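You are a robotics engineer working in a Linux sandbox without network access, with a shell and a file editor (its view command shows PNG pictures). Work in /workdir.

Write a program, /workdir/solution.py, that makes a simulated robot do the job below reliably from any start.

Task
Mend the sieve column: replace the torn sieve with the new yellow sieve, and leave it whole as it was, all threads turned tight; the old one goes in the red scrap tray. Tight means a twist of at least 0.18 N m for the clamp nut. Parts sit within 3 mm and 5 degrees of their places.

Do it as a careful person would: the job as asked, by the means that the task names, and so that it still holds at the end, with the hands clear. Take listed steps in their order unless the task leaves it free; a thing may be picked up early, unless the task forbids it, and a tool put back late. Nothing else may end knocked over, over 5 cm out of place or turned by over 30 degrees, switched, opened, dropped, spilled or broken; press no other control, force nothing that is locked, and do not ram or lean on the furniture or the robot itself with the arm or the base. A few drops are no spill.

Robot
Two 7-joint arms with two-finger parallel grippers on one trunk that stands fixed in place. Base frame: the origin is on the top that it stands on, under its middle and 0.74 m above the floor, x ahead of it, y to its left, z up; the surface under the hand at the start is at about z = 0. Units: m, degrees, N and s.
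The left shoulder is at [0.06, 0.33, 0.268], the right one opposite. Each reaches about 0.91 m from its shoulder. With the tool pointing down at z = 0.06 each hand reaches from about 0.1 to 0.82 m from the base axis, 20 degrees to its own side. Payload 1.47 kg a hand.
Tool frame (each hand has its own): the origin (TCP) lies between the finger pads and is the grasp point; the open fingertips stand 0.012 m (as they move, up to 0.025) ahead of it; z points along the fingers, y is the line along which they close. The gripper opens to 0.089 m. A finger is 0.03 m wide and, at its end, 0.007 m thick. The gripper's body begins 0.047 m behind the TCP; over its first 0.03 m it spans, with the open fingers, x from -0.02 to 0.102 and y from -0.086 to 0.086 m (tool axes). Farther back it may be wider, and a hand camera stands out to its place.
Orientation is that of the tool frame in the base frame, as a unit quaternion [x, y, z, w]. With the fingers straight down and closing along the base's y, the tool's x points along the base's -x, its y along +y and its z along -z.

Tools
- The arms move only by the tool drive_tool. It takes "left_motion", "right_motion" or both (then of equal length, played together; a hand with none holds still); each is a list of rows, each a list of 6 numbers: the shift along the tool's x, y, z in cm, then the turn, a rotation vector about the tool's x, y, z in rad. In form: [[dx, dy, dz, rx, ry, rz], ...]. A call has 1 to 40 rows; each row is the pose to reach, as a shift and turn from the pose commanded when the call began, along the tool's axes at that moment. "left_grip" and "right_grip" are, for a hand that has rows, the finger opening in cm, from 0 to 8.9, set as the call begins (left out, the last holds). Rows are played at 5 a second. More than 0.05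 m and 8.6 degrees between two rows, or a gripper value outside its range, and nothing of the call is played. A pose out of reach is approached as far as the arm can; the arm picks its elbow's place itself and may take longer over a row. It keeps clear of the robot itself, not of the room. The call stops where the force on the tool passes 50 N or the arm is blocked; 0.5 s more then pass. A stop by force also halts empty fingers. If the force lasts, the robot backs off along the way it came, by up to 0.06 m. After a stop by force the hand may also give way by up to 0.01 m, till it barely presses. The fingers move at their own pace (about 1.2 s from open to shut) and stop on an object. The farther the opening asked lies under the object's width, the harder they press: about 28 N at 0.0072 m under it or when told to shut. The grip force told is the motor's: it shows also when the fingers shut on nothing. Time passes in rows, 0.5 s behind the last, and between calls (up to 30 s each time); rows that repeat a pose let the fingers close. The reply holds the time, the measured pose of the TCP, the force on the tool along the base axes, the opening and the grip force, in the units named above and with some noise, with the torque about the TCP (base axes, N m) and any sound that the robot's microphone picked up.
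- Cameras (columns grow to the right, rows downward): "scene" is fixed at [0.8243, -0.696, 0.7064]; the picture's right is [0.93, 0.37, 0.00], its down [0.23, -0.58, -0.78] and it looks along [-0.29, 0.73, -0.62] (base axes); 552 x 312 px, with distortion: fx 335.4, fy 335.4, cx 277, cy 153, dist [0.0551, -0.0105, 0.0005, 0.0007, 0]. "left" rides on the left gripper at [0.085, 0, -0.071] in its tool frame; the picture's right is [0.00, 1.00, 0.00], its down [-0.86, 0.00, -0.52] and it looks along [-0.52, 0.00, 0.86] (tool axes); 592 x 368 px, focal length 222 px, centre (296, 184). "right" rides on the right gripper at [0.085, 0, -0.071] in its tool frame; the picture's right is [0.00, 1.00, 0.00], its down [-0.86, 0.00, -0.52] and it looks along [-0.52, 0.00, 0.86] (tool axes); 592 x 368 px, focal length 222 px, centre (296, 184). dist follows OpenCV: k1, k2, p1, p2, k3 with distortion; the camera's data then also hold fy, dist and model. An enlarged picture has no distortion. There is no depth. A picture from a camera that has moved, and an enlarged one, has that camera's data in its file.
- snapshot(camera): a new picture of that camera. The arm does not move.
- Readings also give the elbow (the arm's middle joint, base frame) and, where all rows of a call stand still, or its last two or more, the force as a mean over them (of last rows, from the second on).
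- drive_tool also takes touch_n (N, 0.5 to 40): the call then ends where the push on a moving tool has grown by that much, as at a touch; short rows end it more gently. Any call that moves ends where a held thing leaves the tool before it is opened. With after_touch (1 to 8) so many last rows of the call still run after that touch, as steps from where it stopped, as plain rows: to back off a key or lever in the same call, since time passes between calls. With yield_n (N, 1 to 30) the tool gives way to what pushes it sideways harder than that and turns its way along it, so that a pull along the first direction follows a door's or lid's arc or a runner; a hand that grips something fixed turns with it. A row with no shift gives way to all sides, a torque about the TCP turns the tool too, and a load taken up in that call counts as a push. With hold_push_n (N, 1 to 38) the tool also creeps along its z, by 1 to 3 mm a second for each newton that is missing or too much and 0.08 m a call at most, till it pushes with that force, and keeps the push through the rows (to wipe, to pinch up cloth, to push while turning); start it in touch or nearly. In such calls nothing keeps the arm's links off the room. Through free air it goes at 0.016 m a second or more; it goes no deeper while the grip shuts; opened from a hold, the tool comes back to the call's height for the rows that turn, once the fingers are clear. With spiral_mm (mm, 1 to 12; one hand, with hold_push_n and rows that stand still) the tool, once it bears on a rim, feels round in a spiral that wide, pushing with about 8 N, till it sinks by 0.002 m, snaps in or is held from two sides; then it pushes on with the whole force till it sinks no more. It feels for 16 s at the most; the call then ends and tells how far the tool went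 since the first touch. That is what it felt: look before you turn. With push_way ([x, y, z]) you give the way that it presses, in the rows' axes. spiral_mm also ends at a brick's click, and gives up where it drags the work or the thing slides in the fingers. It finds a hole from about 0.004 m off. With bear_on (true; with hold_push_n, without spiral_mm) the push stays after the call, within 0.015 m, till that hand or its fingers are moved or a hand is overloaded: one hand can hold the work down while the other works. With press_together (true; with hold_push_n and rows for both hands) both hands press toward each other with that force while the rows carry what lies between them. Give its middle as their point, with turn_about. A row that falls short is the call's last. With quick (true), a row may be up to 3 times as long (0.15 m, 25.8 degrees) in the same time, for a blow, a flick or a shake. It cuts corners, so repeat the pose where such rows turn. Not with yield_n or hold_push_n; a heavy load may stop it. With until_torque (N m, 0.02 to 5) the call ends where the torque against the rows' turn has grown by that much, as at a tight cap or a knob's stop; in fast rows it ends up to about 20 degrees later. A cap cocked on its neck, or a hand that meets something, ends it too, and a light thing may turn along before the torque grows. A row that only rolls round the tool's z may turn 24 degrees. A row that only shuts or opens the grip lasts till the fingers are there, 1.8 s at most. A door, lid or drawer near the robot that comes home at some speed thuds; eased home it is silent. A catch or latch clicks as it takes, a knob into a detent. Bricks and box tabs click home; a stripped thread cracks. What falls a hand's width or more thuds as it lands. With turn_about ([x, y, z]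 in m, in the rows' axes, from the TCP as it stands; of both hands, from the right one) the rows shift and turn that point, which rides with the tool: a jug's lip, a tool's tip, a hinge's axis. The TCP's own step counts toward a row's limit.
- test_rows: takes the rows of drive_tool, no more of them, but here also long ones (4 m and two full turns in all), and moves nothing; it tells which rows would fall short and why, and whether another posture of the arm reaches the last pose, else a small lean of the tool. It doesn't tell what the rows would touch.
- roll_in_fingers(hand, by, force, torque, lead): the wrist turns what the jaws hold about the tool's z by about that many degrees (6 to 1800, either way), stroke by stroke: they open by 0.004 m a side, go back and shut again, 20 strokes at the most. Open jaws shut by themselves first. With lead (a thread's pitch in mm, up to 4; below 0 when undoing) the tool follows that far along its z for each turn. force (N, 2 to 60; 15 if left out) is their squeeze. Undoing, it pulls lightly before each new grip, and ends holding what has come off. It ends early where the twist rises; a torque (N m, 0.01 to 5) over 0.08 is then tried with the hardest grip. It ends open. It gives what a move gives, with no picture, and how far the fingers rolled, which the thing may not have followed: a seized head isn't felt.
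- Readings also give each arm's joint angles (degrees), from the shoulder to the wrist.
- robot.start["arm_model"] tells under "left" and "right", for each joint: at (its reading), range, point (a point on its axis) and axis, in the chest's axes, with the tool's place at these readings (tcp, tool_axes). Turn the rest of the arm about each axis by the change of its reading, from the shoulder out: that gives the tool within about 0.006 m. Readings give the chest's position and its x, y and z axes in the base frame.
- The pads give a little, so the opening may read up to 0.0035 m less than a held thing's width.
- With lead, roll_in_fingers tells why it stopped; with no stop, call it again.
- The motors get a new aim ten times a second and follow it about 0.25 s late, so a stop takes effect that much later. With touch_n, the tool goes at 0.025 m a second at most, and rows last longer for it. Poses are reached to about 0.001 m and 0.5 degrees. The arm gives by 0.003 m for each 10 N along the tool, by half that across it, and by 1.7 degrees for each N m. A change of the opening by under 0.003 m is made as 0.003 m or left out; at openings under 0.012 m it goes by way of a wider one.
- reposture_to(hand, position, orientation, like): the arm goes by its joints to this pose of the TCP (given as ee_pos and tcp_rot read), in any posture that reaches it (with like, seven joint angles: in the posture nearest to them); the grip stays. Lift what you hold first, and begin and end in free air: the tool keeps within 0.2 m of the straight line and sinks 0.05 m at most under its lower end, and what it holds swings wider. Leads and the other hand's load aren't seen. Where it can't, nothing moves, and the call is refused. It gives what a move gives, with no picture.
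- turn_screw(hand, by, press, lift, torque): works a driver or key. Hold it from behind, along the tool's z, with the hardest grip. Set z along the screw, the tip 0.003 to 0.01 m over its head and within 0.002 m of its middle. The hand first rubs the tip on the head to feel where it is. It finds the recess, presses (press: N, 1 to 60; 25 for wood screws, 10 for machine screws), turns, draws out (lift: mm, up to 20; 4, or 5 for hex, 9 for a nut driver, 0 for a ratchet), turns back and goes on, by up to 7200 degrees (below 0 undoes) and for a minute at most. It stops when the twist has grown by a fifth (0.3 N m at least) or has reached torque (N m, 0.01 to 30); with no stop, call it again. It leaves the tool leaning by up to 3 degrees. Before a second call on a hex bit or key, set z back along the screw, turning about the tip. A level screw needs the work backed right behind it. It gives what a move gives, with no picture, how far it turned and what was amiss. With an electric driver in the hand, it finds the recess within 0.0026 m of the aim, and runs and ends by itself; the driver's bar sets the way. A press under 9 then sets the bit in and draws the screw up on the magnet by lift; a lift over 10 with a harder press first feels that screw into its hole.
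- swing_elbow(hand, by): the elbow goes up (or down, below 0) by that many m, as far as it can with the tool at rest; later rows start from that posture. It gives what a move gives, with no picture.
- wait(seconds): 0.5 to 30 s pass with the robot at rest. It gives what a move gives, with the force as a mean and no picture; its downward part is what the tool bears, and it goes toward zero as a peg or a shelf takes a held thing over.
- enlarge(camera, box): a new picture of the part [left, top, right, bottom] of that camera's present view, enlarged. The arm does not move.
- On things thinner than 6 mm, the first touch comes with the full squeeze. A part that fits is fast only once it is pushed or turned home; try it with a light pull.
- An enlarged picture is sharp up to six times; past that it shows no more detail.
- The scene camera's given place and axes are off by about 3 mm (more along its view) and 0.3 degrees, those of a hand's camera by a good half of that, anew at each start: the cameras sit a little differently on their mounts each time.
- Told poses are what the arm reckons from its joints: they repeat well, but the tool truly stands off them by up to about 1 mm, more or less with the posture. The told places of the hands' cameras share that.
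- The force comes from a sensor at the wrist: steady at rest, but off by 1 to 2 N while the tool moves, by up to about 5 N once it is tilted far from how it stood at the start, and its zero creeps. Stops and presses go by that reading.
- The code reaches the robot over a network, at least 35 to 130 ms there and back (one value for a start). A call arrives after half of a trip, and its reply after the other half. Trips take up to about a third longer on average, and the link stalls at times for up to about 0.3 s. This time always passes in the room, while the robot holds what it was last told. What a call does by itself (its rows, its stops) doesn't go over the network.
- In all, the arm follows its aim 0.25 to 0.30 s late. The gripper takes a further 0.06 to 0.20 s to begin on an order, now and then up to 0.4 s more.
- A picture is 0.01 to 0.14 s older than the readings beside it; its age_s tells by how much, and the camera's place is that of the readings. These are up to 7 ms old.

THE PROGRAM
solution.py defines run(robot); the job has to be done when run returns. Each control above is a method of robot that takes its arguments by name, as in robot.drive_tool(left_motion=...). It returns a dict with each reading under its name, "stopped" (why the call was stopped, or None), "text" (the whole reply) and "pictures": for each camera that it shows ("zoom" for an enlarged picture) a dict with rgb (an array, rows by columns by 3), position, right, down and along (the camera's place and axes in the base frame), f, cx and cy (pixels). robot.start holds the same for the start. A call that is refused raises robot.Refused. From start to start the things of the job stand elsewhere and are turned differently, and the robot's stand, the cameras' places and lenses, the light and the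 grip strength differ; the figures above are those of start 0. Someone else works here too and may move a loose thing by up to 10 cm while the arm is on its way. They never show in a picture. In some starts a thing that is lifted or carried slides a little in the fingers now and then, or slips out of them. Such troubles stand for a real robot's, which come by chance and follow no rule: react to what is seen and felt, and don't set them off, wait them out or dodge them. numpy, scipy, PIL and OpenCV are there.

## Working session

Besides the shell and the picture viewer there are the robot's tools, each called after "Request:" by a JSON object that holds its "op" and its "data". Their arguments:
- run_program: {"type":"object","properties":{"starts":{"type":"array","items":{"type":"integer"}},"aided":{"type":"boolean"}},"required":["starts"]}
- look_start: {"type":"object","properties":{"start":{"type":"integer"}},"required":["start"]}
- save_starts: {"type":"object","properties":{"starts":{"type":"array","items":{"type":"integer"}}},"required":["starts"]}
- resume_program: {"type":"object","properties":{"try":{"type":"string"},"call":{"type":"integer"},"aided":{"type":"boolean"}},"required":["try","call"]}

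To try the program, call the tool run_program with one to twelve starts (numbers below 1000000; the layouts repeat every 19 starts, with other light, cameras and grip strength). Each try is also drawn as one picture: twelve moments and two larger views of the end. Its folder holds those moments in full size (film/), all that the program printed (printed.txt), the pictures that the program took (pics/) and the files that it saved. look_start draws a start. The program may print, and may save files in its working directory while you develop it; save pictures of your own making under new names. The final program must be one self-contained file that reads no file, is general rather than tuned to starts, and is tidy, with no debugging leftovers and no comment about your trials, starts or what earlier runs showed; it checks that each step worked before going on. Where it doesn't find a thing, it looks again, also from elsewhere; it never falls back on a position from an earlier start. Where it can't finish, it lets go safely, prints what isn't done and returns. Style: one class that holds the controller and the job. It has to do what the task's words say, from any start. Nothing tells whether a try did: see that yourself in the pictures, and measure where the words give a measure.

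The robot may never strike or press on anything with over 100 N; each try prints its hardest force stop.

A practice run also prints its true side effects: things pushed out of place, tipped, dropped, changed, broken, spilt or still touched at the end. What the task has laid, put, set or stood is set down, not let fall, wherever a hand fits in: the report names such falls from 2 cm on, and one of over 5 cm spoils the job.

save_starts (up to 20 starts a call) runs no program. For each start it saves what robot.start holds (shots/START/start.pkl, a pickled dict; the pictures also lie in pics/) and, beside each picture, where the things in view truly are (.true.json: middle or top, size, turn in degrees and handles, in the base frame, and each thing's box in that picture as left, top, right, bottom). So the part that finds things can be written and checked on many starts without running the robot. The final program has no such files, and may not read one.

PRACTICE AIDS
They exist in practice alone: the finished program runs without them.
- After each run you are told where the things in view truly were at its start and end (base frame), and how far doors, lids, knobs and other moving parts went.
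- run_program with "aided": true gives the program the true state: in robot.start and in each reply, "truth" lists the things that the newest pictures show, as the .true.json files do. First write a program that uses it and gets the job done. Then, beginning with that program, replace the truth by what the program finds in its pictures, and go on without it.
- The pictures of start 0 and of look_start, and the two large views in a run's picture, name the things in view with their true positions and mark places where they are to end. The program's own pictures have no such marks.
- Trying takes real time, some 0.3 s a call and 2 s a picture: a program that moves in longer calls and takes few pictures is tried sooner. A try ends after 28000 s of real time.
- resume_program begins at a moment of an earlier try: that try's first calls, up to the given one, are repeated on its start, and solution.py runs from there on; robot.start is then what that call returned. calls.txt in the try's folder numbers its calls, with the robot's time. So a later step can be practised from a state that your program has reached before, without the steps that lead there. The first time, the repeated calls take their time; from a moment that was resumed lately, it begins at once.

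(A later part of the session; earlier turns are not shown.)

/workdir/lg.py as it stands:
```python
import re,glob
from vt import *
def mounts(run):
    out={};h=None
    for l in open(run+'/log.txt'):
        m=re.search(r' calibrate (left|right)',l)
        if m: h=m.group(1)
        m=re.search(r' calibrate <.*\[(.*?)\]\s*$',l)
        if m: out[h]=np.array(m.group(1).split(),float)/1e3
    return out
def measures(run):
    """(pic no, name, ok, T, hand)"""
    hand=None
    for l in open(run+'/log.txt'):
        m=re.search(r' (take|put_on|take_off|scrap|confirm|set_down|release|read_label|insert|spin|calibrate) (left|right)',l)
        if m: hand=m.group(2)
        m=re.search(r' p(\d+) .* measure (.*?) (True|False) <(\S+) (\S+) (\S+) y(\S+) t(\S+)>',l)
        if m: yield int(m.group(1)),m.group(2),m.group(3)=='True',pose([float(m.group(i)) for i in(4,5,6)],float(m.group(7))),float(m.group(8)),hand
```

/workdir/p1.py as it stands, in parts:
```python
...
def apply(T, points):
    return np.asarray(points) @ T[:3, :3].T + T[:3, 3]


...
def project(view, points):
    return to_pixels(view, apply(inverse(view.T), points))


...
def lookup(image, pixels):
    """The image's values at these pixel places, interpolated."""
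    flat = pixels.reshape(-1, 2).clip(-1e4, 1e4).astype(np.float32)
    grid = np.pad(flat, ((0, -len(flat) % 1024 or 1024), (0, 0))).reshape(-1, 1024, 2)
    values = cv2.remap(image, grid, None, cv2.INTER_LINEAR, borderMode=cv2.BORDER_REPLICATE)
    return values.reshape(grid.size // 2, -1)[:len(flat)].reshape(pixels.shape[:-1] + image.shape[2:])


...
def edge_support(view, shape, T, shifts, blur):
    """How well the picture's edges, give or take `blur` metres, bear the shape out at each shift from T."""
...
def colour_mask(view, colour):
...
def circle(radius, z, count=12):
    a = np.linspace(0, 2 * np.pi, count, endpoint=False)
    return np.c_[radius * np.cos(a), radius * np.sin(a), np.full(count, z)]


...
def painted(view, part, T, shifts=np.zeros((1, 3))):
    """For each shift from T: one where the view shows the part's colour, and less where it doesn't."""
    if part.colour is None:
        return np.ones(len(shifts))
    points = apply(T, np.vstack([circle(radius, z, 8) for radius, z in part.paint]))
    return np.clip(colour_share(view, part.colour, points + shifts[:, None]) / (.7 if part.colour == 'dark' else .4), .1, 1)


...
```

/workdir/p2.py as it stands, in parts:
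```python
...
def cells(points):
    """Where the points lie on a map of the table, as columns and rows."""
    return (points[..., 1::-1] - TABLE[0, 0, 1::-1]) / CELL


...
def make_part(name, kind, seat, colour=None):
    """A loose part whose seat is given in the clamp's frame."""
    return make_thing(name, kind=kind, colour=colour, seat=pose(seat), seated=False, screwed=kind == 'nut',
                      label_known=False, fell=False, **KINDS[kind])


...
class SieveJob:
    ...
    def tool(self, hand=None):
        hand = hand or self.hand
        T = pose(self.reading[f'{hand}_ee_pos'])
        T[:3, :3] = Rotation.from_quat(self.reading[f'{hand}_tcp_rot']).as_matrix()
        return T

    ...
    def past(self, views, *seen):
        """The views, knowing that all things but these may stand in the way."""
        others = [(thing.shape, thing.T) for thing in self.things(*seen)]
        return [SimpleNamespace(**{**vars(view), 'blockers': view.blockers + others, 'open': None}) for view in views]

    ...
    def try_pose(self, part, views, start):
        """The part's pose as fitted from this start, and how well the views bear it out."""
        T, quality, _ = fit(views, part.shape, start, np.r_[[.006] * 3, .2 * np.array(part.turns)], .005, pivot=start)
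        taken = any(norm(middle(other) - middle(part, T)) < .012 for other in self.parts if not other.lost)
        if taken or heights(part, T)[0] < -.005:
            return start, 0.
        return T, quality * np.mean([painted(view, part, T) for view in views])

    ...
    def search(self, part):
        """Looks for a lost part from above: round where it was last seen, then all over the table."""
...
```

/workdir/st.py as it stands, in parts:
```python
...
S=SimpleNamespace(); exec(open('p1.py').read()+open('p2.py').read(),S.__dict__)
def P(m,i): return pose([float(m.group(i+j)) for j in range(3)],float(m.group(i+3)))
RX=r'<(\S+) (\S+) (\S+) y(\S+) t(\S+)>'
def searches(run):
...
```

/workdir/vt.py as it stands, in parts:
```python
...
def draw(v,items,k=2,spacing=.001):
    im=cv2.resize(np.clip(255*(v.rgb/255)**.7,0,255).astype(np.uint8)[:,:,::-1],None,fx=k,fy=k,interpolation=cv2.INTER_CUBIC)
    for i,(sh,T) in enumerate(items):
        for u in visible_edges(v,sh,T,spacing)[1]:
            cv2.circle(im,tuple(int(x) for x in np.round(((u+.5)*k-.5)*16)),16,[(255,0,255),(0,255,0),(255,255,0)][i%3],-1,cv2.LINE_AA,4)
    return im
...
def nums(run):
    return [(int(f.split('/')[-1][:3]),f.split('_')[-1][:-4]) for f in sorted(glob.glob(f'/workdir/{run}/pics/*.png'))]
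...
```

```bash
cd /workdir && grep -nE 'suspects|INDUCED|!!|measure .* True' runs/016_start23/log.txt | awk '{print}' | cut -c1-190 | sed -n 1,70p
```

```text
22:  26 p15    48.5   measure clamp nut True <0.5372 -0.1920 0.1686 y107.6 t0.0> seated TRUE d=[1.2 2.  0.1] yaw 107.0 tilt 0
37:  69 p28   154.2   measure clamp nut True <0.5378 -0.1921 0.1763 y107.9 t0.0> seated TRUE d=[ 0.8  1.9 -0.2] yaw -110.0 tilt 0
43:  71 p29   157.3    measure clamp nut True <0.5376 -0.1923 0.1762 y107.9 t0.0> seated TRUE d=[ 0.6  1.7 -0.3] yaw -110.0 tilt 0
56:  83 p32   176.2   measure clamp nut True <0.6393 -0.1242 0.0003 y105.1 t0.0>  TRUE d=[ 0.3  1.8 -0.2] yaw -113.0 tilt 0
64:  88 p36   179.5   measure clamp nut True <0.4975 -0.0667 0.1687 y107.2 t0.0> seated TRUE d=[0.5 1.3 0.2] yaw 108.0 tilt 0
79: 131 p49   281.4   measure clamp nut True <0.4966 -0.0664 0.1765 y107.6 t0.0> seated TRUE d=[-0.4  1.6  0. ] yaw -116.0 tilt 0
85: 133 p50   285.2    measure clamp nut True <0.4967 -0.0665 0.1761 y107.6 t0.0> seated TRUE d=[-0.3  1.5 -0.4] yaw -116.0 tilt 0
98: 145 p53   303.3   measure clamp nut True <0.4953 0.0323 -0.0002 y105.0 t0.0>  TRUE d=[ 0.3  2.3 -0.7] yaw -118.0 tilt 0
106: 152 p59   306.9   measure clamp bar True <0.5172 -0.1294 0.1588 y107.9 t0.0> seated TRUE d=[ 0.2  1.6 -0.2] yaw 108.0 tilt 0
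112: 156 p62   309.3    measure clamp bar True <0.5173 -0.1295 0.1589 y107.9 t0.0> seated TRUE d=[ 0.3  1.5 -0.1] yaw 108.0 tilt 0
116: 164 p65   320.7     INDUCED DROP clamp bar <0.5293 -0.1099 0.2058 y112.1 t0.3>
117: 165 p65   322.1     !! travel the clamp bar slipped out of the fingers
124: 175 p69   339.4    suspects 1734 [5, 121, 90, 200, 340, 239, 69, 231] [[0.667, -0.018, 0.005]]
133: 182 p74   370.4   measure clamp bar True <0.6645 -0.0111 -0.0069 y41.9 t17.9>  TRUE d=[-1.3  6.  -7.2] yaw -139.0 tilt 0
141: 187 p78   375.7   measure sieve cover True <0.5169 -0.1306 0.1349 y107.8 t0.0> seated TRUE d=[-0.1  1.4  0.4] yaw 109.0 tilt 0
147: 189 p79   379.7    measure sieve cover True <0.5169 -0.1306 0.1347 y107.8 t0.0> seated TRUE d=[-0.1  1.4  0.2] yaw 109.0 tilt 0
160: 201 p82   399.3   measure sieve cover True <0.5928 0.0328 0.0011 y119.9 t0.0>  TRUE d=[0.8 2.8 0.6] yaw 121.0 tilt 0
168: 206 p86   402.6   measure red sieve True <0.5166 -0.1298 0.1091 y107.7 t0.0> seated TRUE d=[-0.4  2.2 -0.9] yaw 108.0 tilt 0
174: 208 p87   406.2    measure red sieve True <0.5167 -0.1297 0.1092 y107.7 t0.0> seated TRUE d=[-0.3  2.3 -0.8] yaw 108.0 tilt 0
187: 220 p90   426.4   measure red sieve True <0.6521 -0.2561 -0.0001 y90.0 t0.0>  TRUE d=[ 1.1  1.9 -0.1] yaw 90.0 tilt 0
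195: 225 p94   430.1   measure torn sieve True <0.5166 -0.1297 0.0852 y107.8 t0.0> seated TRUE d=[-0.4  2.3 -0.8] yaw 108.0 tilt 0
202: 229 p97   433.2    measure torn sieve True <0.5168 -0.1298 0.0852 y107.8 t0.0> seated TRUE d=[-0.2  2.2 -0.8] yaw 108.0 tilt 0
206: 235 p98   442.7     INDUCED DROP torn sieve <0.5167 -0.1299 0.1654 y107.8 t0.3>
207: 236 p98   444.1     !! travel the torn sieve slipped out of the fingers
214: 246 p102  461.6    suspects 62 [7, 9, 21, 14, 9, 17, 320, 320] [[0.517, -0.131, 0.101]]
226: 254 p108  475.2   measure torn sieve True <0.5175 -0.1296 0.0854 y0.2 t0.0> seated TRUE d=[ 0.5  1.4 -0.6] yaw 109.0 tilt 0
233: 258 p111  485.5    measure torn sieve True <0.5177 -0.1298 0.0853 y0.2 t0.0> seated TRUE d=[ 0.7  1.2 -0.7] yaw 109.0 tilt 0
246: 270 p114  506.8   measure torn sieve True <0.5327 -0.3856 0.0039 y-35.0 t0.0>  TRUE d=[ 0.7  1.4 -0.1] yaw 74.0 tilt 0
259: 283 p123  524.7   measure yellow sieve True <0.5607 0.1866 0.0056 y-0.0 t0.0>  TRUE d=[ 1.7  0.6 -0.4] yaw 81.0 tilt 0
264: 285 p124  526.1    measure yellow sieve True <0.5610 0.1870 0.0054 y-0.0 t0.0>  TRUE d=[ 2.   1.  -0.6] yaw 81.0 tilt 0
268: 288 p126  530.4    measure yellow sieve True <0.5596 0.1866 0.0050 y-0.0 t0.0>  TRUE d=[ 0.6  0.6 -1. ] yaw 81.0 tilt 0
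274: 291 p128  532.8    measure yellow sieve True <0.5599 0.1860 0.0055 y81.0 t0.0>  TRUE d=[ 0.9  0.  -0.5] yaw 81.0 tilt 0
291: 309 p136  555.3   measure yellow sieve True <0.5168 -0.1332 0.0855 y107.7 t0.0> seated TRUE d=[ 0.8 -1.2 -0.5] yaw 108.0 tilt 0
296: 311 p137  558.6    measure yellow sieve True <0.5162 -0.1331 0.0850 y107.7 t0.0> seated TRUE d=[ 0.2 -1.1 -1. ] yaw 108.0 tilt 0
303: 315 p139  567.1   measure red sieve True <0.6513 -0.2570 -0.0008 y90.0 t0.0>  TRUE d=[ 0.3  1.  -0.8] yaw 90.0 tilt 0
309: 318 p140  569.5    measure red sieve True <0.6515 -0.2568 -0.0009 y90.0 t0.0>  TRUE d=[ 0.5  1.2 -0.9] yaw 90.0 tilt 0
326: 338 p149  591.6   measure red sieve True <0.5168 -0.1301 0.1092 y107.8 t0.0> seated TRUE d=[-0.2  0.9 -0.8] yaw 107.0 tilt 0
331: 340 p150  594.0    measure red sieve True <0.5163 -0.1300 0.1087 y107.8 t0.0> seated TRUE d=[-0.7  1.  -1.3] yaw 107.0 tilt 0
337: 343 p152  596.3   measure sieve cover True <0.5918 0.0318 -0.0002 y119.9 t0.0>  TRUE d=[-0.2  1.8 -0.7] yaw 121.0 tilt 0
343: 345 p153  598.7    measure sieve cover True <0.5919 0.0320 0.0000 y119.9 t0.0>  TRUE d=[-0.1  2.  -0.5] yaw 121.0 tilt 0
360: 364 p162  618.9   measure sieve cover True <0.5181 -0.1295 0.1348 y107.8 t0.0> seated TRUE d=[0.1 1.5 0.3] yaw 108.0 tilt 0
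366: 368 p165  622.0   measure clamp bar True <0.6676 -0.0165 -0.0007 y40.7 t0.0>  TRUE d=[ 0.6  1.5 -0.7] yaw -139.0 tilt 0
372: 372 p168  623.4    measure clamp bar True <0.6676 -0.0162 -0.0008 y40.6 t0.0>  TRUE d=[ 0.6  1.8 -0.8] yaw -139.0 tilt 0
376: 380 p171  633.5     INDUCED DROP clamp bar <0.6665 -0.0159 0.1436 y40.5 t0.3>
378: 381 p171  634.9     !! travel the clamp bar slipped out of the fingers
385: 391 p175  653.8    suspects 1649 [143, 142, 144, 158, 143, 161, 159, 223] [[0.667, -0.017, 0.149]]
394: 398 p180  683.0   measure clamp bar True <0.6528 0.0093 -0.0027 y28.9 t10.6>  TRUE d=[ -13.7   25.5 -146.8] yaw -140.0 tilt 0
396: 398 p180  683.0     !! plan_turn the hand has no room to take the clamp bar
400: 403 p183  689.8   measure clamp bar True <0.6535 0.0088 -0.0020 y28.7 t8.4>  TRUE d=[ -13.1   25.2 -146.1] yaw -140.0 tilt 0
402: 403 p183  689.8     !! plan_turn the hand has no room to take the clamp bar
407: 409 p186  696.3   measure clamp bar True <0.6524 0.0102 -0.0047 y29.1 t13.2>  TRUE d=[ -14.    26.3 -148.8] yaw -140.0 tilt 0
409: 409 p186  696.3     !! plan_turn the hand has no room to take the clamp bar
413: 414 p189  701.5   measure clamp bar True <0.6532 0.0090 -0.0020 y28.7 t9.9>  TRUE d=[ -13.3   25.3 -146.1] yaw -140.0 tilt 0
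415: 414 p189  701.5     !! plan_turn the hand has no room to take the clamp bar
420: 420 p192  708.1   measure clamp bar True <0.6526 0.0103 -0.0047 y29.0 t13.0>  TRUE d=[ -13.8   26.3 -148.8] yaw -140.0 tilt 0
422: 420 p192  708.1     !! plan_turn the hand has no room to take the clamp bar
426: 425 p195  713.4   measure clamp bar True <0.6533 0.0090 -0.0026 y28.6 t9.7>  TRUE d=[ -13.3   25.2 -146.7] yaw -140.0 tilt 0
428: 425 p195  713.4     !! plan_turn the hand has no room to take the clamp bar
433: 431 p198  719.9   measure clamp bar True <0.6526 0.0104 -0.0048 y28.9 t13.5>  TRUE d=[ -13.8   26.5 -149. ] yaw -140.0 tilt 0
435: 431 p198  719.9     !! plan_turn the hand has no room to take the clamp bar
439: 436 p201  725.2   measure clamp bar True <0.6529 0.0096 -0.0036 y28.7 t12.4>  TRUE d=[ -13.5   25.7 -147.7] yaw -140.0 tilt 0
441: 436 p201  725.2     !! plan_turn the hand has no room to take the clamp bar
445: 441 p204  730.2   measure clamp bar True <0.6540 0.0096 -0.0016 y28.3 t13.0>  TRUE d=[ -12.5   25.6 -145.7] yaw -140.0 tilt 0
447: 441 p204  730.2     !! plan_turn the hand has no room to take the clamp bar
452: 447 p207  737.0   measure clamp bar True <0.6525 0.0104 -0.0047 y28.8 t13.2>  TRUE d=[ -13.9   26.5 -148.8] yaw -140.0 tilt 0
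454: 447 p207  737.0     !! plan_turn the hand has no room to take the clamp bar
458: 452 p210  742.0   measure clamp bar True <0.6534 0.0095 -0.0025 y28.6 t11.6>  TRUE d=[ -13.1   25.7 -146.7] yaw -140.0 tilt 0
460: 452 p210  742.0     !! plan_turn the hand has no room to take the clamp bar
465: 458 p213  748.7   measure clamp bar True <0.6524 0.0103 -0.0045 y28.9 t13.0>  TRUE d=[ -14.    26.3 -148.7] yaw -140.0 tilt 0
467: 458 p213  748.7     !! plan_turn the hand has no room to take the clamp bar
```

```bash
cd /workdir && tail -n 5 m1.txt; tail -n 5 m2.txt; cat mock.py | head -150; cat vt.py
```

```text
Stopped: the hand has no room to take the sieve cover. Not done: put on the sieve cover, put on the clamp bar, screw on the clamp nut, screw on the clamp nut, check on the torn sieve
2 2 t 795 [('clamp n', [-129, 18, 14]), ('clamp n', [157, 51, 14]), ('clamp b', [16, 121, 0]), ('sieve c', [-68, -42, 10]), ('red sie', [0, 0, 110]), ('torn si', [2, -3, 34]), ('yellow ', [0, 0, 86])]
"""dev only: crude kinematic stand-in for the robot.  python mock.py layout seed pdrop [skip]"""
import os; os.environ['OMP_NUM_THREADS']=os.environ['OPENBLAS_NUM_THREADS']='1'
import sys, numpy as np, cv2, tools, importlib
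cv2.setNumThreads(1)
from p1 import *
from vt import CAM
import solution as S
from scipy.spatial.transform import Rotation as R
lay,seed,pd=int(sys.argv[1]),int(sys.argv[2]),float(sys.argv[3]); rng=np.random.default_rng(seed)
tr=tools.truth(lay); st=tools.load(lay)
C=pose([*tr['sieve clamp']['centre'][:2],0],tr['sieve clamp']['yaw'])
def ob(name,kind,T,col,shape=None):
    p=S.make_part(name,kind,(0,0,0)) if kind else S.make_thing(name,shape); p.T=T; p.col=np.array(col,float); p.k=kind; p.thread=None; return p
K=(55,55,58); Y=(215,190,30)
O=[ob('clamp nut','nut',C@pose((x,0,.169)),K) for x in(-ROD,ROD)]
for n in O: n.thread=0.
O+=[ob('clamp bar','bar',C@pose((0,0,.159)),(150,155,165)),ob('sieve cover','cover',C@pose((0,0,.135)),K),ob('red sieve','sieve',C@pose((0,0,.11)),(190,50,40)),
    ob('torn sieve','sieve',C@pose((0,0,.086)),Y),ob('yellow sieve','sieve',pose([*tr['yellow sieve']['centre'][:2],.006],rng.uniform(0,360)),Y)]
t=tr.get('red scrap tray_top') or tr['red scrap tray']; TR=pose([*(t.get('top') or t['centre'])[:2],0],t['yaw'])
B=pose([*(np.array(tr['yellow sieve']['centre'][:2])+(-.038,.036)),0],90)
FIX=[(BASE[:2],C,(100,110,125)),([BASE[2]],C,(225,225,225)),([BASE[3]],C,(40,90,180)),([BASE[4]],C,(40,140,80)),(BASE[5:],C,(140,140,135)),
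     (TRAY+[box((-.066,.066),(-.066,.066),(0,.004))],TR,(180,45,45)),([box((-.07,.07),(-.12,.12),(0,.006))],B,(175,185,200)),
     ([box((.15,.25),(-.2,.2),(0,.26))],np.eye(4),(90,70,120))]
class Refused(Exception): pass
class Robot:
    Refused=Refused
    def __init__(s):
        s.T={h:pointing_down(st[h+'_ee_pos'],0) for h in S.SIDES}; s.op={h:.089 for h in S.SIDES}; s.held={h:None for h in S.SIDES}; s.t=0; s.dropin=None
        s.m={h:small_move(rng.normal(size=6)*([.001]*3+[.003]*3)) for h in S.SIDES}
        s.start=s.read(); s.start['pictures']={c:s.pic(c) for c in('scene','left','right')}
    def read(s,stop=None,text=''):
        r={'time':s.t,'stopped':stop,'text':text}
        for h in S.SIDES:
            r.update({h+'_ee_pos':s.T[h][:3,3].round(4).tolist(),h+'_tcp_rot':R.from_matrix(s.T[h][:3,:3]).as_quat().tolist(),h+'_opening':s.op[h],h+'_contact_force':[0,0,0],h+'_joint angles':[0]*6+[-140],h+'_elbow':[0,0,.5]})
        r['truth']=[dict(name=o.name,centre=S.middle(o),yaw=round(heading(o.T[:3,0])),tilt=round(tilt(o.T))) for o in O]+[dict(name='sieve clamp',centre=apply(C,.091*UP),yaw=heading(C[:3,0]),tilt=0)]
        return r
    def pic(s,cam,bx=None):
        if cam=='scene':
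            p={k:st['pictures']['scene'][k] for k in('position','right','down','along','f','cx','cy')}; W,H=552,312
            T=np.eye(4); T[:3,:3]=np.array([p['right'],p['down'],p['along']]).T; T[:3,3]=p['position']
        else:
            W,H=592,368; T=s.T[cam]@CAM; p=dict(position=T[:3,3],right=T[:3,0],down=T[:3,1],along=T[:3,2],f=221.8,cx=296.,cy=184.); T=T@s.m[cam]
        if bx is not None:
            k=W/(bx[2]-bx[0]); p.update(f=p['f']*k,cx=(p['cx']-bx[0])*k,cy=(p['cy']-bx[1])*k)
        u,v=np.meshgrid(np.arange(W)+.5,np.arange(H)+.5); D=np.stack([(u-p['cx'])/p['f'],(v-p['cy'])/p['f'],u*0+1],-1)@T[:3,:3].T
        e=T[:3,3]; dep=np.where(D[...,2]<-1e-3,-e[2]/np.minimum(D[...,2],-1e-3),9.); g=e+D*dep[...,None]
        im=np.where(((g[...,0]<.69)&(g[...,0]>-.2)&(abs(g[...,1])<.75)&(dep<9))[...,None],np.array([205.,198,170]),np.array([110.,105,100]))
        for sh,P,col,o in [(*f,None) for f in FIX]+[(o.shape,o.T,o.col,o) for o in O]+[(gripper(s.op[h])[:7 if h==cam else None],s.T[h],(30,30,30),None) for h in S.SIDES]:
            for so in sh:
                if so.half[2]==0: continue
                c=apply(inverse(T)@P,so.centre+so.half*np.array(list(product((-1,1),repeat=3))))
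                if c[:,2].max()<.005: continue
                px=c[:,:2]/np.maximum(c[:,2:],.005)*p['f']+(p['cx'],p['cy']); a=np.clip(px.min(0)-1,0,(W,H)).astype(int); b=np.clip(px.max(0)+2,0,(W,H)).astype(int)
                if (b<=a).any(): continue
                sl=np.s_[a[1]:b[1],a[0]:b[0]]; d=D[sl].reshape(-1,3)@P[:3,:3]; d[abs(d)<1e-9]=1e-9; q=np.tile(apply(inverse(P),e)-so.centre,(len(d),1))
                t0,t1=(-so.half-q)/d,(so.half-q)/d; lo=np.minimum(t0,t1); near,far=lo.max(1),np.maximum(t0,t1).min(1); f=np.array([.72,.55,1])[lo.argmax(1)]
                if so.bore is not None:
                    en,le=chord(q,d,so.half[0]); f=np.where(en>=near,.72,f); near=np.maximum(near,en); far=np.minimum(far,le)
                if so.bore:
                    en,le=chord(q,d,so.bore); i=(en<=near)&(le>=near); near=np.where(i,le,near); f=np.where(i,.55,f)
                cc=f[:,None]*np.array(col); h=q+d*near[:,None]+so.centre; r=np.hypot(h[:,0],h[:,1])
                sv=(o is not None and o.k=='sieve'); 
                if sv and so.bore is None or sv and so.bore==0: cc[:]=120
                z=h[:,2] if sv else (h[:,2]-.014)%.024 if P is C and so.half[0]==.03 else None
                if z is not None: cc[(r>.0299)&(z>.0105)&(z<.0235)&(abs(wrap(np.degrees(np.arctan2(h[:,1],h[:,0]))+90))<29)]=190
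                if o is not None and o.k=='nut': cc[r<.0042]=10
                if o is not None and o.k=='bar': cc[np.hypot(abs(h[:,0])-ROD,h[:,1])<.0056]=70
                hit=((near<far)&(near>0)).reshape(dep[sl].shape)&(near.reshape(dep[sl].shape)<dep[sl])
                dep[sl][hit]=near.reshape(hit.shape)[hit]; im[sl][hit]=cc.reshape(*hit.shape,3)[hit]
        p['rgb']=cv2.GaussianBlur(im.astype(np.uint8),(0,0),.7); return p
    def snapshot(s,camera): return {**s.read(),'pictures':{camera:s.pic(camera)}}
    def enlarge(s,camera,box): return {**s.read(),'pictures':{'zoom':s.pic(camera,box)}}
    def wait(s,seconds): s.t+=seconds; return s.read()
    def test_rows(s,**k):
        assert len(list(k.values())[0])<=40
        return s.read(text='every row is in reach' if rng.random()<.7 else 'short')
    def roll_in_fingers(s,hand,**k):
        s.op[hand]=.0356; n=min(O[:2],key=lambda n:norm((n.T-s.T[hand])[:3,3])); return s.read(text='rose to the torque' if n.thread is not None and n.thread<.0006 else 'no')
    def floor(s,o,T):
        l=apply(inverse(C),S.middle(o,T)); z=S.heights(o,T)[0]
        if o.k=='nut' and np.hypot(abs(l[0])-ROD,l[1])<.003 and z>.15: return .177
        if o.k!='nut' and np.hypot(*l[:2])<.003 and z>.07: return {'bar':.159,'cover':.135}.get(o.k,.11 if o.name[0]=='r' else .086)
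        if abs(l[0])<.09 and abs(l[1])<.048: return .01
        return .004 if abs(apply(inverse(TR),T[:3,3])[:2]).max()<.07 else .006 if (abs(apply(inverse(B),T[:3,3])[:2])<(.07,.12)).all() else 0
    def land(s,o,pitch,xy,yaw):
        T=shifted(S.lying(o,pitch,yaw),[*xy,0])@pose(yaw=0 if o.k=='bar' else rng.uniform(0,360)); o.T=shifted(T,s.floor(o,T)*UP)
    def drive_tool(s,touch_n=None,until_torque=None,**k):
        h='left' if 'left_motion' in k else 'right'; rows=np.array(k[h+'_motion']); assert 1<=len(rows)<=40
        T0=prev=s.T[h]; g=k.get(h+'_grip'); s.t+=.5
        if g is not None:
            assert 0<=g<=8.9001,g; g/=100
            if s.held[h] and g>s.op[h]:
                o=s.held[h][0]; s.held[h]=None; fall=S.heights(o)[0]-s.floor(o,o.T)
                if o.thread is None:
                    if fall>.006: print('FALL',o.name,fall)
                    t=tilt(o.T)
                    if t<6: o.T=shifted(levelled(o.T),-fall*UP)
                    else: s.land(o,0 if t<{'nut':25,'sieve':70,'cover':70}.get(o.k,90) else min(o.lies[1:],key=lambda p:abs(p-t)),S.middle(o)[:2]+rng.normal(size=2)*.006,heading(o.T[:3,2]))
                    if o.k=='nut' and s.floor(o,o.T)>.17: o.thread=.0084; o.T=shifted(o.T,.0004*UP)
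            if not s.held[h]:
                for o in O:
                    L=apply(inverse(T0)@o.T,o.skin); i=(abs(L[:,0])<.015)&(L[:,2]<fingertip(o.width))&(L[:,2]>-.02)&(abs(L[:,1])<s.op[h]/2)
                    if i.sum()>2 and g<np.ptp(L[i,1]) and (not s.held[h] or o.T[2,3]>s.held[h][0].T[2,3]): s.held[h]=(o,inverse(T0)@o.T,o.width if abs(np.ptp(L[i,1])-o.width)<.003 else np.ptp(L[i,1]))
                if s.held[h] and s.held[h][0].thread is None:
                    o,H,w=s.held[h]; c=apply(H,o.waist*UP); a=H[:3,2]*(1,0,1); H=shifted(small_move(np.r_[0,0,0,swing(H[:3,2],a/norm(a))])@shifted(H,-c),c*(1,0,1)); s.held[h]=(o,H,w)
                s.op[h]=s.held[h][2] if s.held[h] else g
                s.dropin=rng.uniform(.01,.3) if s.held[h] and rng.random()<pd else None
        for r in rows:
            T=T0@small_move(np.r_[r[:3]/100,r[3:]]); d=inverse(prev)@T; a=angle_between(prev,T); s.t+=.2
            assert norm(d[:3,3])<=.05 and (a<=8.6 or a<=24 and tilt(d)<.01),(norm(d[:3,3]),a)
            if s.held[h]:
                o,H,_=s.held[h]; N=T@H
                if o.thread is not None:
                    th=o.thread-heading(d[:3,0])/360*.00125
                    if th<0 and a>1:
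                        if until_torque: return s.read('the torque grew')
                    th=np.clip(th,0,.0084); o.T=shifted(o.T,(th-o.thread)*UP); o.thread=th
                    if a<1 and T[2,3]>prev[2,3]+.0005:
                        if th<.0083: return s.read("touch on the row's line")
                        o.thread=None
                else:
                    over=s.floor(o,N)-S.heights(o,N)[0]
                    if over>.0008 and T[2,3]<prev[2,3]:
                        if not touch_n: print('CRASH',o.name,over)
                        s.T[h]=shifted(T,over*UP); o.T=s.T[h]@H; return s.read("touch on the row's line")
                    o.T=N
                    if s.dropin is not None:
                        s.dropin-=norm(d[:3,3])
                        if s.dropin<0:
                            for _ in range(99):
                                xy=N[:2,3]+rng.normal(size=2)*.05
                                if .38<xy[0]<.66 and distance(BASE[1:],apply(inverse(C),[[*xy,.03]]))[0]>{'bar':.08,'nut':.018}.get(o.k,.036) and distance(TRAY,apply(inverse(TR),[[*xy,.01]]))[0]>(.08 if o.k=='bar' else .035) and all(norm(x.T[:2,3]-xy)>.06+.06*('bar' in(o.k,x.k)) for x in O if x is not o): break
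                            s.land(o,rng.choice(o.lies),xy,rng.uniform(0,360)); s.held[h]=None; s.op[h]=0; s.T[h]=T; S._log('DROP',o.name,S._s(o.T),round(tilt(o.T)))
                            return s.read('the held thing left the tool')
            if touch_n and apply(T,skin(gripper(s.op[h])[:2]))[:,2].min()<0: s.T[h]=prev; return s.read("touch on the row's line")
            s.T[h]=prev=T
        return s.read()
os.makedirs(f'mk/{lay}_{seed}',exist_ok=True); os.chdir(f'mk/{lay}_{seed}'); rb=Robot(); S.run(rb)
print(lay,seed,'t',round(rb.t),[(o.name[:7],np.round(apply(inverse(TR if o.name[0]=='t' else C),o.T[:3,3])*1e3).astype(int).tolist()) for o in O])
import json,glob,sys,numpy as np,cv2,tools
import p1
from p1 import *
np.set_printoptions(precision=4,suppress=True,linewidth=170)
CAM=np.eye(4); CAM[:3,:3]=np.array([[0,1,0],[-.8572,0,-.515],[-.515,0,.8572]]).T; CAM[:3,3]=[.085,0,-.071]
def lv(run,n,op=None,mount=np.zeros(6),cam=None):
    f=sorted(glob.glob(f'/workdir/{run}/pics/{n:03d}_{cam or "*"}.png'))[0]
    p=json.load(open(f[:-4]+'.json')); p['rgb']=cv2.imread(f)[:,:,::-1]
    v=make_view(p,cam,mount,[])
    v.tool=v.told@inverse(CAM)
    if op is not None: v.blockers=[(gripper(op)[:7],v.tool)]
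    return v
def draw(v,items,k=2,spacing=.001):
    im=cv2.resize(np.clip(255*(v.rgb/255)**.7,0,255).astype(np.uint8)[:,:,::-1],None,fx=k,fy=k,interpolation=cv2.INTER_CUBIC)
    for i,(sh,T) in enumerate(items):
        for u in visible_edges(v,sh,T,spacing)[1]:
            cv2.circle(im,tuple(int(x) for x in np.round(((u+.5)*k-.5)*16)),16,[(255,0,255),(0,255,0),(255,255,0)][i%3],-1,cv2.LINE_AA,4)
    return im
def show(T): return '%s yaw %.2f tilt %.2f'%(T[:3,3],heading(T[:3,0]),tilt(T))
def nums(run):
    return [(int(f.split('/')[-1][:3]),f.split('_')[-1][:-4]) for f in sorted(glob.glob(f'/workdir/{run}/pics/*.png'))]
def handpics(run): return [n for n,k in nums(run) if k!='scene' and n>1]
def pk(run,k):
    """file number of the k-th picture taken (p-number in log.txt)"""
    return [n for n,c in nums(run) if n>0][k-1]
```

```bash
cd /workdir && for d in 1_1 2_2; do echo == $d; grep -E '!!|DROP|Trace|Error|END|suspects' mk/$d/log.txt | cut -c1-170 | uniq -f3 | head -40; tail -n 2 mk/$d/log.txt | cut -c1-170; done; ps aux | grep python | head
```

```text
== 1_1
 204 p84   290.8     DROP red sieve <0.4070 -0.0592 0.0300 y118.2 t0.0> 180
 205 p84   293.5     !! travel the red sieve slipped out of the fingers
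 215 p88   311.2    suspects 3 [1, 7, 172] [[0.407, -0.059, 0.015]]
 318 p135  427.0     DROP red sieve <0.4282 -0.1172 0.0300 y-160.7 t0.0> 180
 319 p135  427.7     !! take the red sieve slipped out of the fingers
 329 p139  445.2    suspects 2 [1, 20] [[0.428, -0.117, 0.015]]
 386 p160  522.2     DROP red sieve <0.4369 -0.1313 0.0300 y-32.3 t90.0> 90
 387 p160  524.3     !! travel the red sieve slipped out of the fingers
 397 p164  539.4    suspects 5 [1, 3, 2, 176, 140] [[0.429, -0.144, 0.03]]
 429 p175  576.3     DROP red sieve <0.3881 -0.0712 0.0300 y-134.9 t0.0> 180
 430 p175  579.2     !! travel the red sieve slipped out of the fingers
 440 p179  596.1    suspects 2 [1, 4] [[0.388, -0.071, 0.015]]
 451 p183  609.1     DROP red sieve <0.4033 -0.1488 0.0300 y65.2 t90.0> 90
 452 p183  611.0     !! take the red sieve slipped out of the fingers
 462 p187  629.1    suspects 4 [3, 3, 93, 93] [[0.39, -0.142, 0.03]]
 493 p198  666.0     DROP red sieve <0.4634 -0.1288 0.0300 y116.3 t90.0> 90
 494 p198  667.9     !! travel the red sieve slipped out of the fingers
 504 p202  684.4    suspects 3 [2, 3, 6] [[0.477, -0.122, 0.03]]
 519 p207  703.4      DROP red sieve <0.4418 -0.0724 0.0300 y121.1 t90.0> 90
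 520 p207  704.7      !! travel the red sieve slipped out of the fingers
 530 p211  720.2    suspects 5 [143, 2, 4, 146, 217] [[0.429, -0.08, 0.03]]
 549 p218  747.0      DROP red sieve <0.4397 -0.1504 0.0300 y22.7 t90.0> 90
 550 p218  748.5      !! travel the red sieve slipped out of the fingers
 560 p222  764.4    suspects 4 [1, 0, 88, 88] [[0.434, -0.137, 0.03]]
 599 p235  803.7     DROP red sieve <0.4279 -0.1144 0.0000 y23.0 t0.0> 0
 600 p235  804.8     !! travel the red sieve slipped out of the fingers
 610 p239  822.5    suspects 3 [0, 5, 114] [[0.428, -0.114, 0.015]]
 651 p259  859.4     DROP sieve cover <0.5845 -0.0012 0.0230 y-99.9 t0.0> 180
 652 p259  862.5     !! travel the sieve cover slipped out of the fingers
 662 p263  878.6    suspects 4 [0, 0, 0, 0] [[0.584, -0.001, 0.012]]
 676 p268  892.7      DROP sieve cover <0.6352 -0.0175 0.0254 y163.7 t141.0> 141
 677 p268  893.8      !! travel the sieve cover slipped out of the fingers
 687 p272  911.3    suspects 5 [2, 2, 2, 6, 194] [[0.629, -0.013, 0.016]]
 720 p283  953.7      DROP sieve cover <0.5723 -0.1672 0.0000 y92.5 t0.0> 0
 721 p283  957.0      !! travel the sieve cover slipped out of the fingers
 732 p287  977.6    suspects 1 [148] [[0.572, -0.167, 0.012]]
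 743 p293  994.3    suspects 1 [299] [[0.572, -0.167, 0.012]]
 754 p299 1010.4    suspects 0 [] [[0.572, -0.167, 0.012]]
 762 p303 1022.4    suspects 2 [1, 1] [[0.572, -0.167, 0.012]]
 804 p325 1060.2     DROP clamp bar <0.3879 0.0399 0.0000 y-117.1 t0.0> 0
1085 p436 1429.0         fit q0.80 1 [-0.9055 -0.1782  1.1049]
1085 p436 1429.0      measure clamp nut True <0.3830 0.0856 0.0062 y122.2 t53.4>  TRUE d=[ 0.1 -0.1  0. ] yaw 159 tilt 57
== 2_2
  76 p30   125.4     DROP clamp nut <0.3952 -0.1753 0.0138 y123.6 t90.0> 90
  77 p30   127.9     !! travel the clamp nut slipped out of the fingers
  87 p34   143.8    suspects 11 [7, 6, 3, 3, 69, 70, 121, 17] [[0.386, -0.181, 0.014], [0.565, -0.078, 0.18]]
 154 p59   257.8     DROP clamp nut <0.6108 0.0159 0.0138 y-123.4 t90.0> 90
 155 p59   260.9     !! travel the clamp nut slipped out of the fingers
 165 p63   276.2    suspects 8 [5, 4, 248, 4, 238, 238, 233, 442] [[0.386, -0.181, 0.014], [0.602, 0.022, 0.014]]
 188 p78   295.2     DROP clamp bar <0.4542 -0.0076 0.0000 y-160.2 t0.0> 0
 189 p78   296.1     !! travel the clamp bar slipped out of the fingers
 199 p82   313.6    suspects 23 [0, 1, 0, 46, 47, 40, 40, 53] [[0.454, -0.008, 0.005]]
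 218 p93   328.4     DROP sieve cover <0.4798 -0.1895 0.0100 y67.9 t0.0> 0
 219 p93   329.9     !! travel the sieve cover slipped out of the fingers
 229 p97   346.6    suspects 4 [11, 11, 11, 11] [[0.48, -0.189, 0.022]]
 267 p115  381.8     DROP torn sieve <0.4907 -0.3053 0.0340 y90.0 t0.0> 180
 268 p115  384.1     !! travel the torn sieve slipped out of the fingers
 278 p119  400.6    suspects 6 [1, 1, 5, 5, 618, 618] [[0.491, -0.305, 0.019]]
 321 p137  439.0     DROP yellow sieve <0.4330 0.3621 0.0360 y175.3 t90.0> 90
 322 p137  440.9     !! travel the yellow sieve slipped out of the fingers
 332 p141  457.8    suspects 2 [2, 10] [[0.432, 0.347, 0.036]]
 344 p145  472.9     DROP yellow sieve <0.4367 0.3329 0.0360 y-64.9 t0.0> 180
 345 p145  474.2     !! take the yellow sieve slipped out of the fingers
 355 p149  490.3    suspects 2 [1, 4] [[0.437, 0.333, 0.021]]
 406 p166  555.9     DROP yellow sieve <0.4342 0.4318 0.0300 y59.3 t0.0> 180
 407 p166  557.6     !! travel the yellow sieve slipped out of the fingers
 417 p170  573.9    suspects 2 [1, 4] [[0.434, 0.432, 0.015]]
 431 p175  592.5      DROP yellow sieve <0.5026 0.5056 0.0300 y80.3 t90.0> 90
 432 p175  596.2      !! travel the yellow sieve slipped out of the fingers
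 442 p179  612.9    suspects 2 [1, 3] [[0.517, 0.503, 0.03]]
 473 p190  649.4     DROP yellow sieve <0.5082 0.5369 0.0000 y-148.9 t0.0> 0
 474 p190  650.1     !! travel the yellow sieve slipped out of the fingers
 484 p194  667.2    suspects 2 [0, 6] [[0.508, 0.537, 0.015]]
 546 p226  725.0     !! plan_turn the hand has no room to take the sieve cover
 594 p238  795.2  END real 326 cpu 325
 594 p238  795.2  travel <0.3300 0.4200 0.3400 y169.5 t0.0> [0. 0. 0.] q1237 [   0    0    0 -140] elb 0.50
 594 p238  795.2  END real 326 cpu 325
agent     5544  0.0  0.0   4320  2640 ?        S    21:41   0:00 grep python
```

```bash
cd /workdir && cat > st2.py <<'E'
from st import *
run='runs/016_start23'
for k,job,vs in searches(run):
    if k!=102: continue
    ims=[]
    for v in vs[1:]:
        ims.append(draw(v,[(p.shape,p.T) for p in [job.cover]+job.nuts],1,.004))
        print(v.tool[:3,3])
    m=[np.repeat((S.colour_mask(v,'dark')*255).astype(np.uint8)[...,None],3,2) for v in vs[1:]]
    cv2.imwrite('v/st2.png',np.vstack([np.hstack(ims),np.hstack(m)]))
    for p in [job.cover]+job.nuts:
        print(p.name,p.T[:3,3],[ (float(S.painted(v,p,p.T)[0]), float(S.edge_support(v,p.shape,p.T,np.zeros((1,3)),.005)[0])) for v in vs])
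        p.lost=True; print(job.try_pose(p,job.past(vs[1:]),p.T)[1], lookup(job.tall_distance,S.cells(p.T[None,:3,3])), lookup(job.edge_distance,S.cells(p.T[None,:3,3]))); p.lost=False
    break
E
python st2.py; grep -nE 'suspects|measure red sieve' runs/016_start26/log.txt | cut -c1-170
```

```text
[ 0.516  -0.1295  0.2704]
[ 0.5152 -0.1292  0.271 ]
[ 0.5154 -0.1291  0.271 ]
sieve cover [0.5928 0.0328 0.0011] [(1.0, 0.5889288783073425), (1.0, 0.5441506505012512), (0.5747767686843872, 0.35878607630729675), (0.6312779188156128, 0.5084373354911804)]
0.58918273 [0.2131] [0.1314]
clamp nut [ 0.6393 -0.1242  0.0003] [(0.704345703125, 0.3083289861679077), (0.9990583062171936, 0.5445644855499268), (1.0, 0.8503839373588562), (1.0, 0.731360673904419)]
0.0 [0.2776] [0.0729]
clamp nut [ 0.4953  0.0323 -0.0002] [(0.6807163953781128, 0.358451247215271), (0.10000000149011612, 0.1227170005440712), (0.7819475531578064, 0.5451052784919739), (0.228271484375, 0.6485716104507446)]
0.29852813 [0.1159] [0.1899]
163: 200 p82   373.4   measure red sieve True <0.5709 0.0495 0.1097 y97.3 t0.0> seated TRUE d=[-0.1 -0.5 -0.3] yaw 97.0 tilt 0
169: 202 p83   375.9    measure red sieve True <0.5711 0.0495 0.1099 y97.3 t0.0> seated TRUE d=[ 0.1 -0.5 -0.1] yaw 97.0 tilt 0
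182: 214 p86   396.3   measure red sieve True <0.6519 0.1894 -0.0003 y120.0 t0.0>  TRUE d=[-0.1 -0.6 -0.3] yaw 120.0 tilt 0
268: 278 p119  480.8   measure red sieve False <0.6519 0.1894 -0.0003 y120.0 t0.0>  TRUE d=[80.9 -8.6 -0.3] yaw 122.0 tilt 0
273: 286 p123  495.4    suspects 55 [5, 5, 10, 10, 527, 30, 20, 21] [[0.571, 0.198, 0.015]]
283: 291 p126  510.9   measure red sieve True <0.5709 0.1987 -0.0003 y0.0 t0.0>  TRUE d=[-0.1  0.7 -0.3] yaw 122.0 tilt 0
288: 293 p127  518.5    measure red sieve True <0.5708 0.1988 -0.0003 y0.0 t0.0>  TRUE d=[-0.2  0.8 -0.3] yaw 122.0 tilt 0
292: 296 p129  522.8    measure red sieve True <0.5706 0.1983 -0.0008 y0.0 t0.0>  TRUE d=[-0.4  0.3 -0.8] yaw 122.0 tilt 0
298: 299 p131  525.7    measure red sieve True <0.5707 0.1983 -0.0003 y123.0 t0.0>  TRUE d=[-0.3  0.3 -0.3] yaw 122.0 tilt 0
315: 318 p140  547.0   measure red sieve True <0.5721 0.0503 0.1094 y97.4 t0.0> seated TRUE d=[ 0.1  0.3 -0.6] yaw 97.0 tilt 0
320: 320 p141  549.9    measure red sieve True <0.5719 0.0504 0.1091 y97.4 t0.0> seated TRUE d=[-0.1  0.4 -0.9] yaw 97.0 tilt 0
```

View /workdir/v/st2.png

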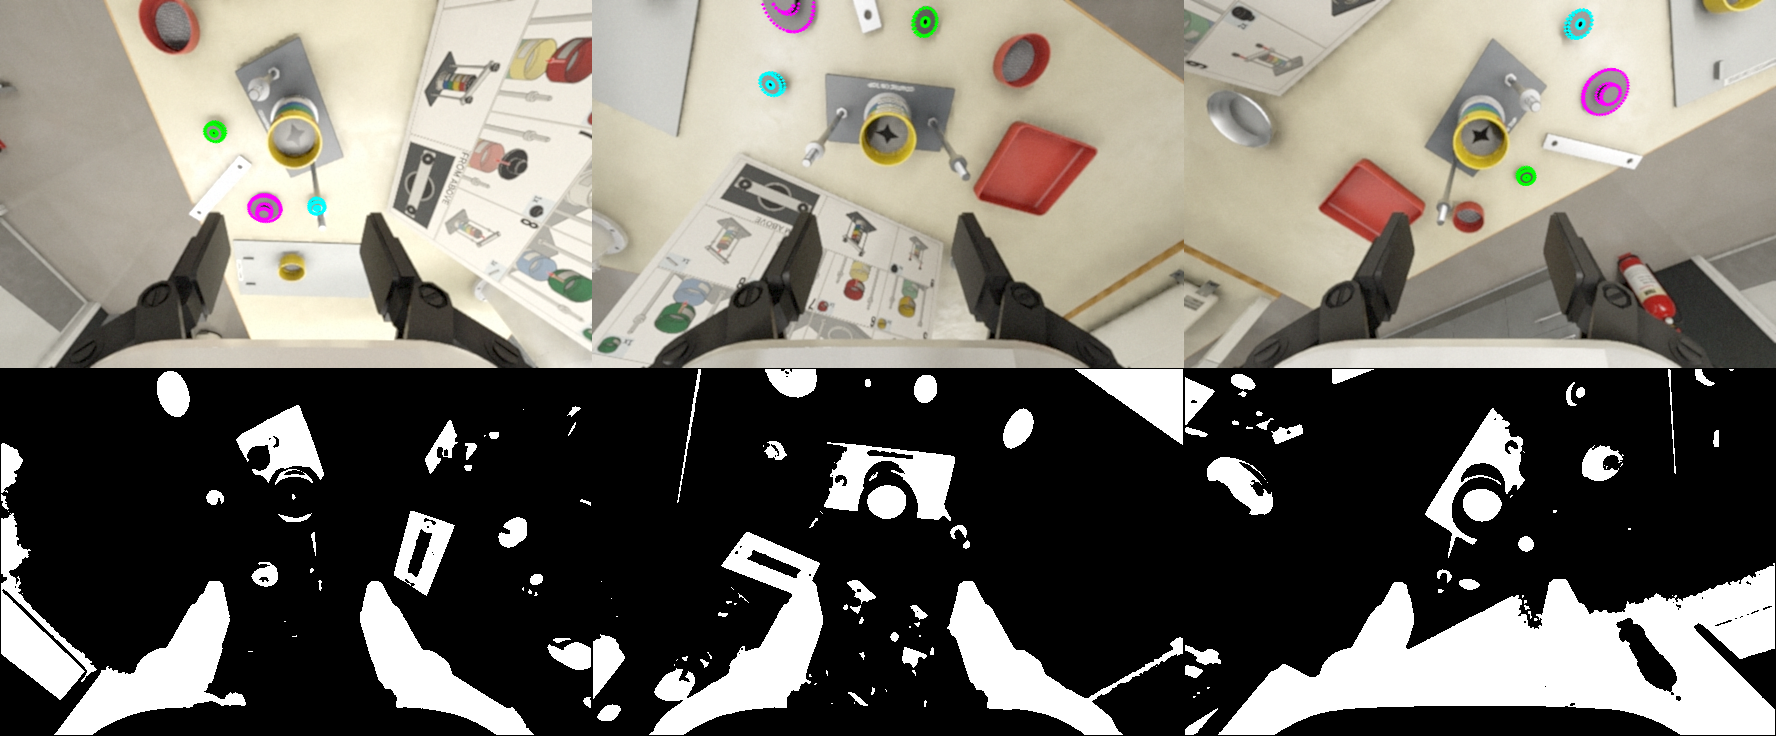

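```bash
cd /workdir && cat > st3.py <<'E'
from st import *
job=None
K={'clamp nut':S.make_part('n','nut',(0,0,0),'dark'),'sieve cover':S.make_part('c','cover',(0,0,0),'dark')}
for s in range(19,31):
    run=f'runs/016_start{s}'; nn=[x for x in nums(run) if x[0]>0]; mt=mounts(run); out={k:[] for k in K}
    for l in open(run+'/log.txt'):
        m=re.search(r' p(\d+) .* measure (clamp nut|sieve cover) True '+RX,l)
        if not m: continue
        T=P(m,3); p=K[m.group(2)]; k=int(m.group(1))
        for kk in range(k-1,min(k+4,len(nn))):
            n,c=nn[kk]
            if c=='scene' or (kk>k-1 and (T[2,3]>.05 or c=='zoom')): continue
            try: v=lv(run,n,None,np.zeros(6),c)
            except Exception as e: continue
            pts=apply(T,np.vstack([circle(r,z,8) for r,z in p.paint])); px=project(v,pts)
            if ((px<0)|(px>v.size)).any(): continue
            rgb=lookup(cv2.GaussianBlur(v.rgb,(0,0),.8)+6,px)
            out[m.group(2)].append((np.percentile(rgb[:,[0,2]].max(1),70),np.percentile(np.abs(rgb[:,0]-rgb[:,2]),70),np.median(v.rgb.max(2))))
    print(s,*['%s n%d max %s rb %s med %s'%(k[-3:],len(o),np.percentile(np.array(o)[:,0],[10,50,90]).round(),np.percentile(np.array(o)[:,1],[50,90]).round(),np.percentile(np.array(o)[:,2],[50]).round()) for k,o in out.items() if o])
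E
python st3.py
```

```text
19 nut n11 max [ 44.  54. 123.] rb [2. 4.] med [140.]
20 nut n24 max [ 75. 165. 197.] rb [19. 21.] med [236.] ver n11 max [ 69.  75. 227.] rb [ 6. 23.] med [192.]
21 nut n12 max [ 43.  58. 119.] rb [3. 4.] med [143.] ver n3 max [51. 54. 62.] rb [3. 4.] med [148.]
22 nut n11 max [ 47.  67. 135.] rb [ 2. 17.] med [151.] ver n14 max [ 54. 106. 200.] rb [ 2. 22.] med [172.]
23 nut n9 max [42. 54. 65.] rb [5. 7.] med [183.] ver n7 max [ 60.  69. 104.] rb [6. 7.] med [188.]
24 nut n23 max [37. 52. 97.] rb [3. 6.] med [142.] ver n9 max [ 42.  50. 145.] rb [ 3. 28.] med [145.]
25 nut n25 max [ 52.  72. 221.] rb [ 5. 22.] med [164.] ver n9 max [32. 68. 73.] rb [5. 6.] med [190.]
26 nut n9 max [46. 53. 60.] rb [6. 7.] med [172.] ver n16 max [53. 59. 61.] rb [7. 7.] med [174.]
27 nut n25 max [ 47.  58. 169.] rb [ 7. 15.] med [146.] ver n8 max [ 51.  60. 180.] rb [ 8. 16.] med [140.]
28 nut n9 max [43. 51. 61.] rb [5. 5.] med [136.] ver n4 max [45. 70. 96.] rb [ 5. 38.] med [126.]
29 nut n25 max [ 43.  64. 184.] rb [ 9. 48.] med [173.] ver n8 max [ 58.  90. 216.] rb [12. 54.] med [158.]
30 nut n30 max [ 45.  53. 210.] rb [ 6. 33.] med [149.] ver n7 max [ 70. 101. 114.] rb [ 8. 25.] med [147.]
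```

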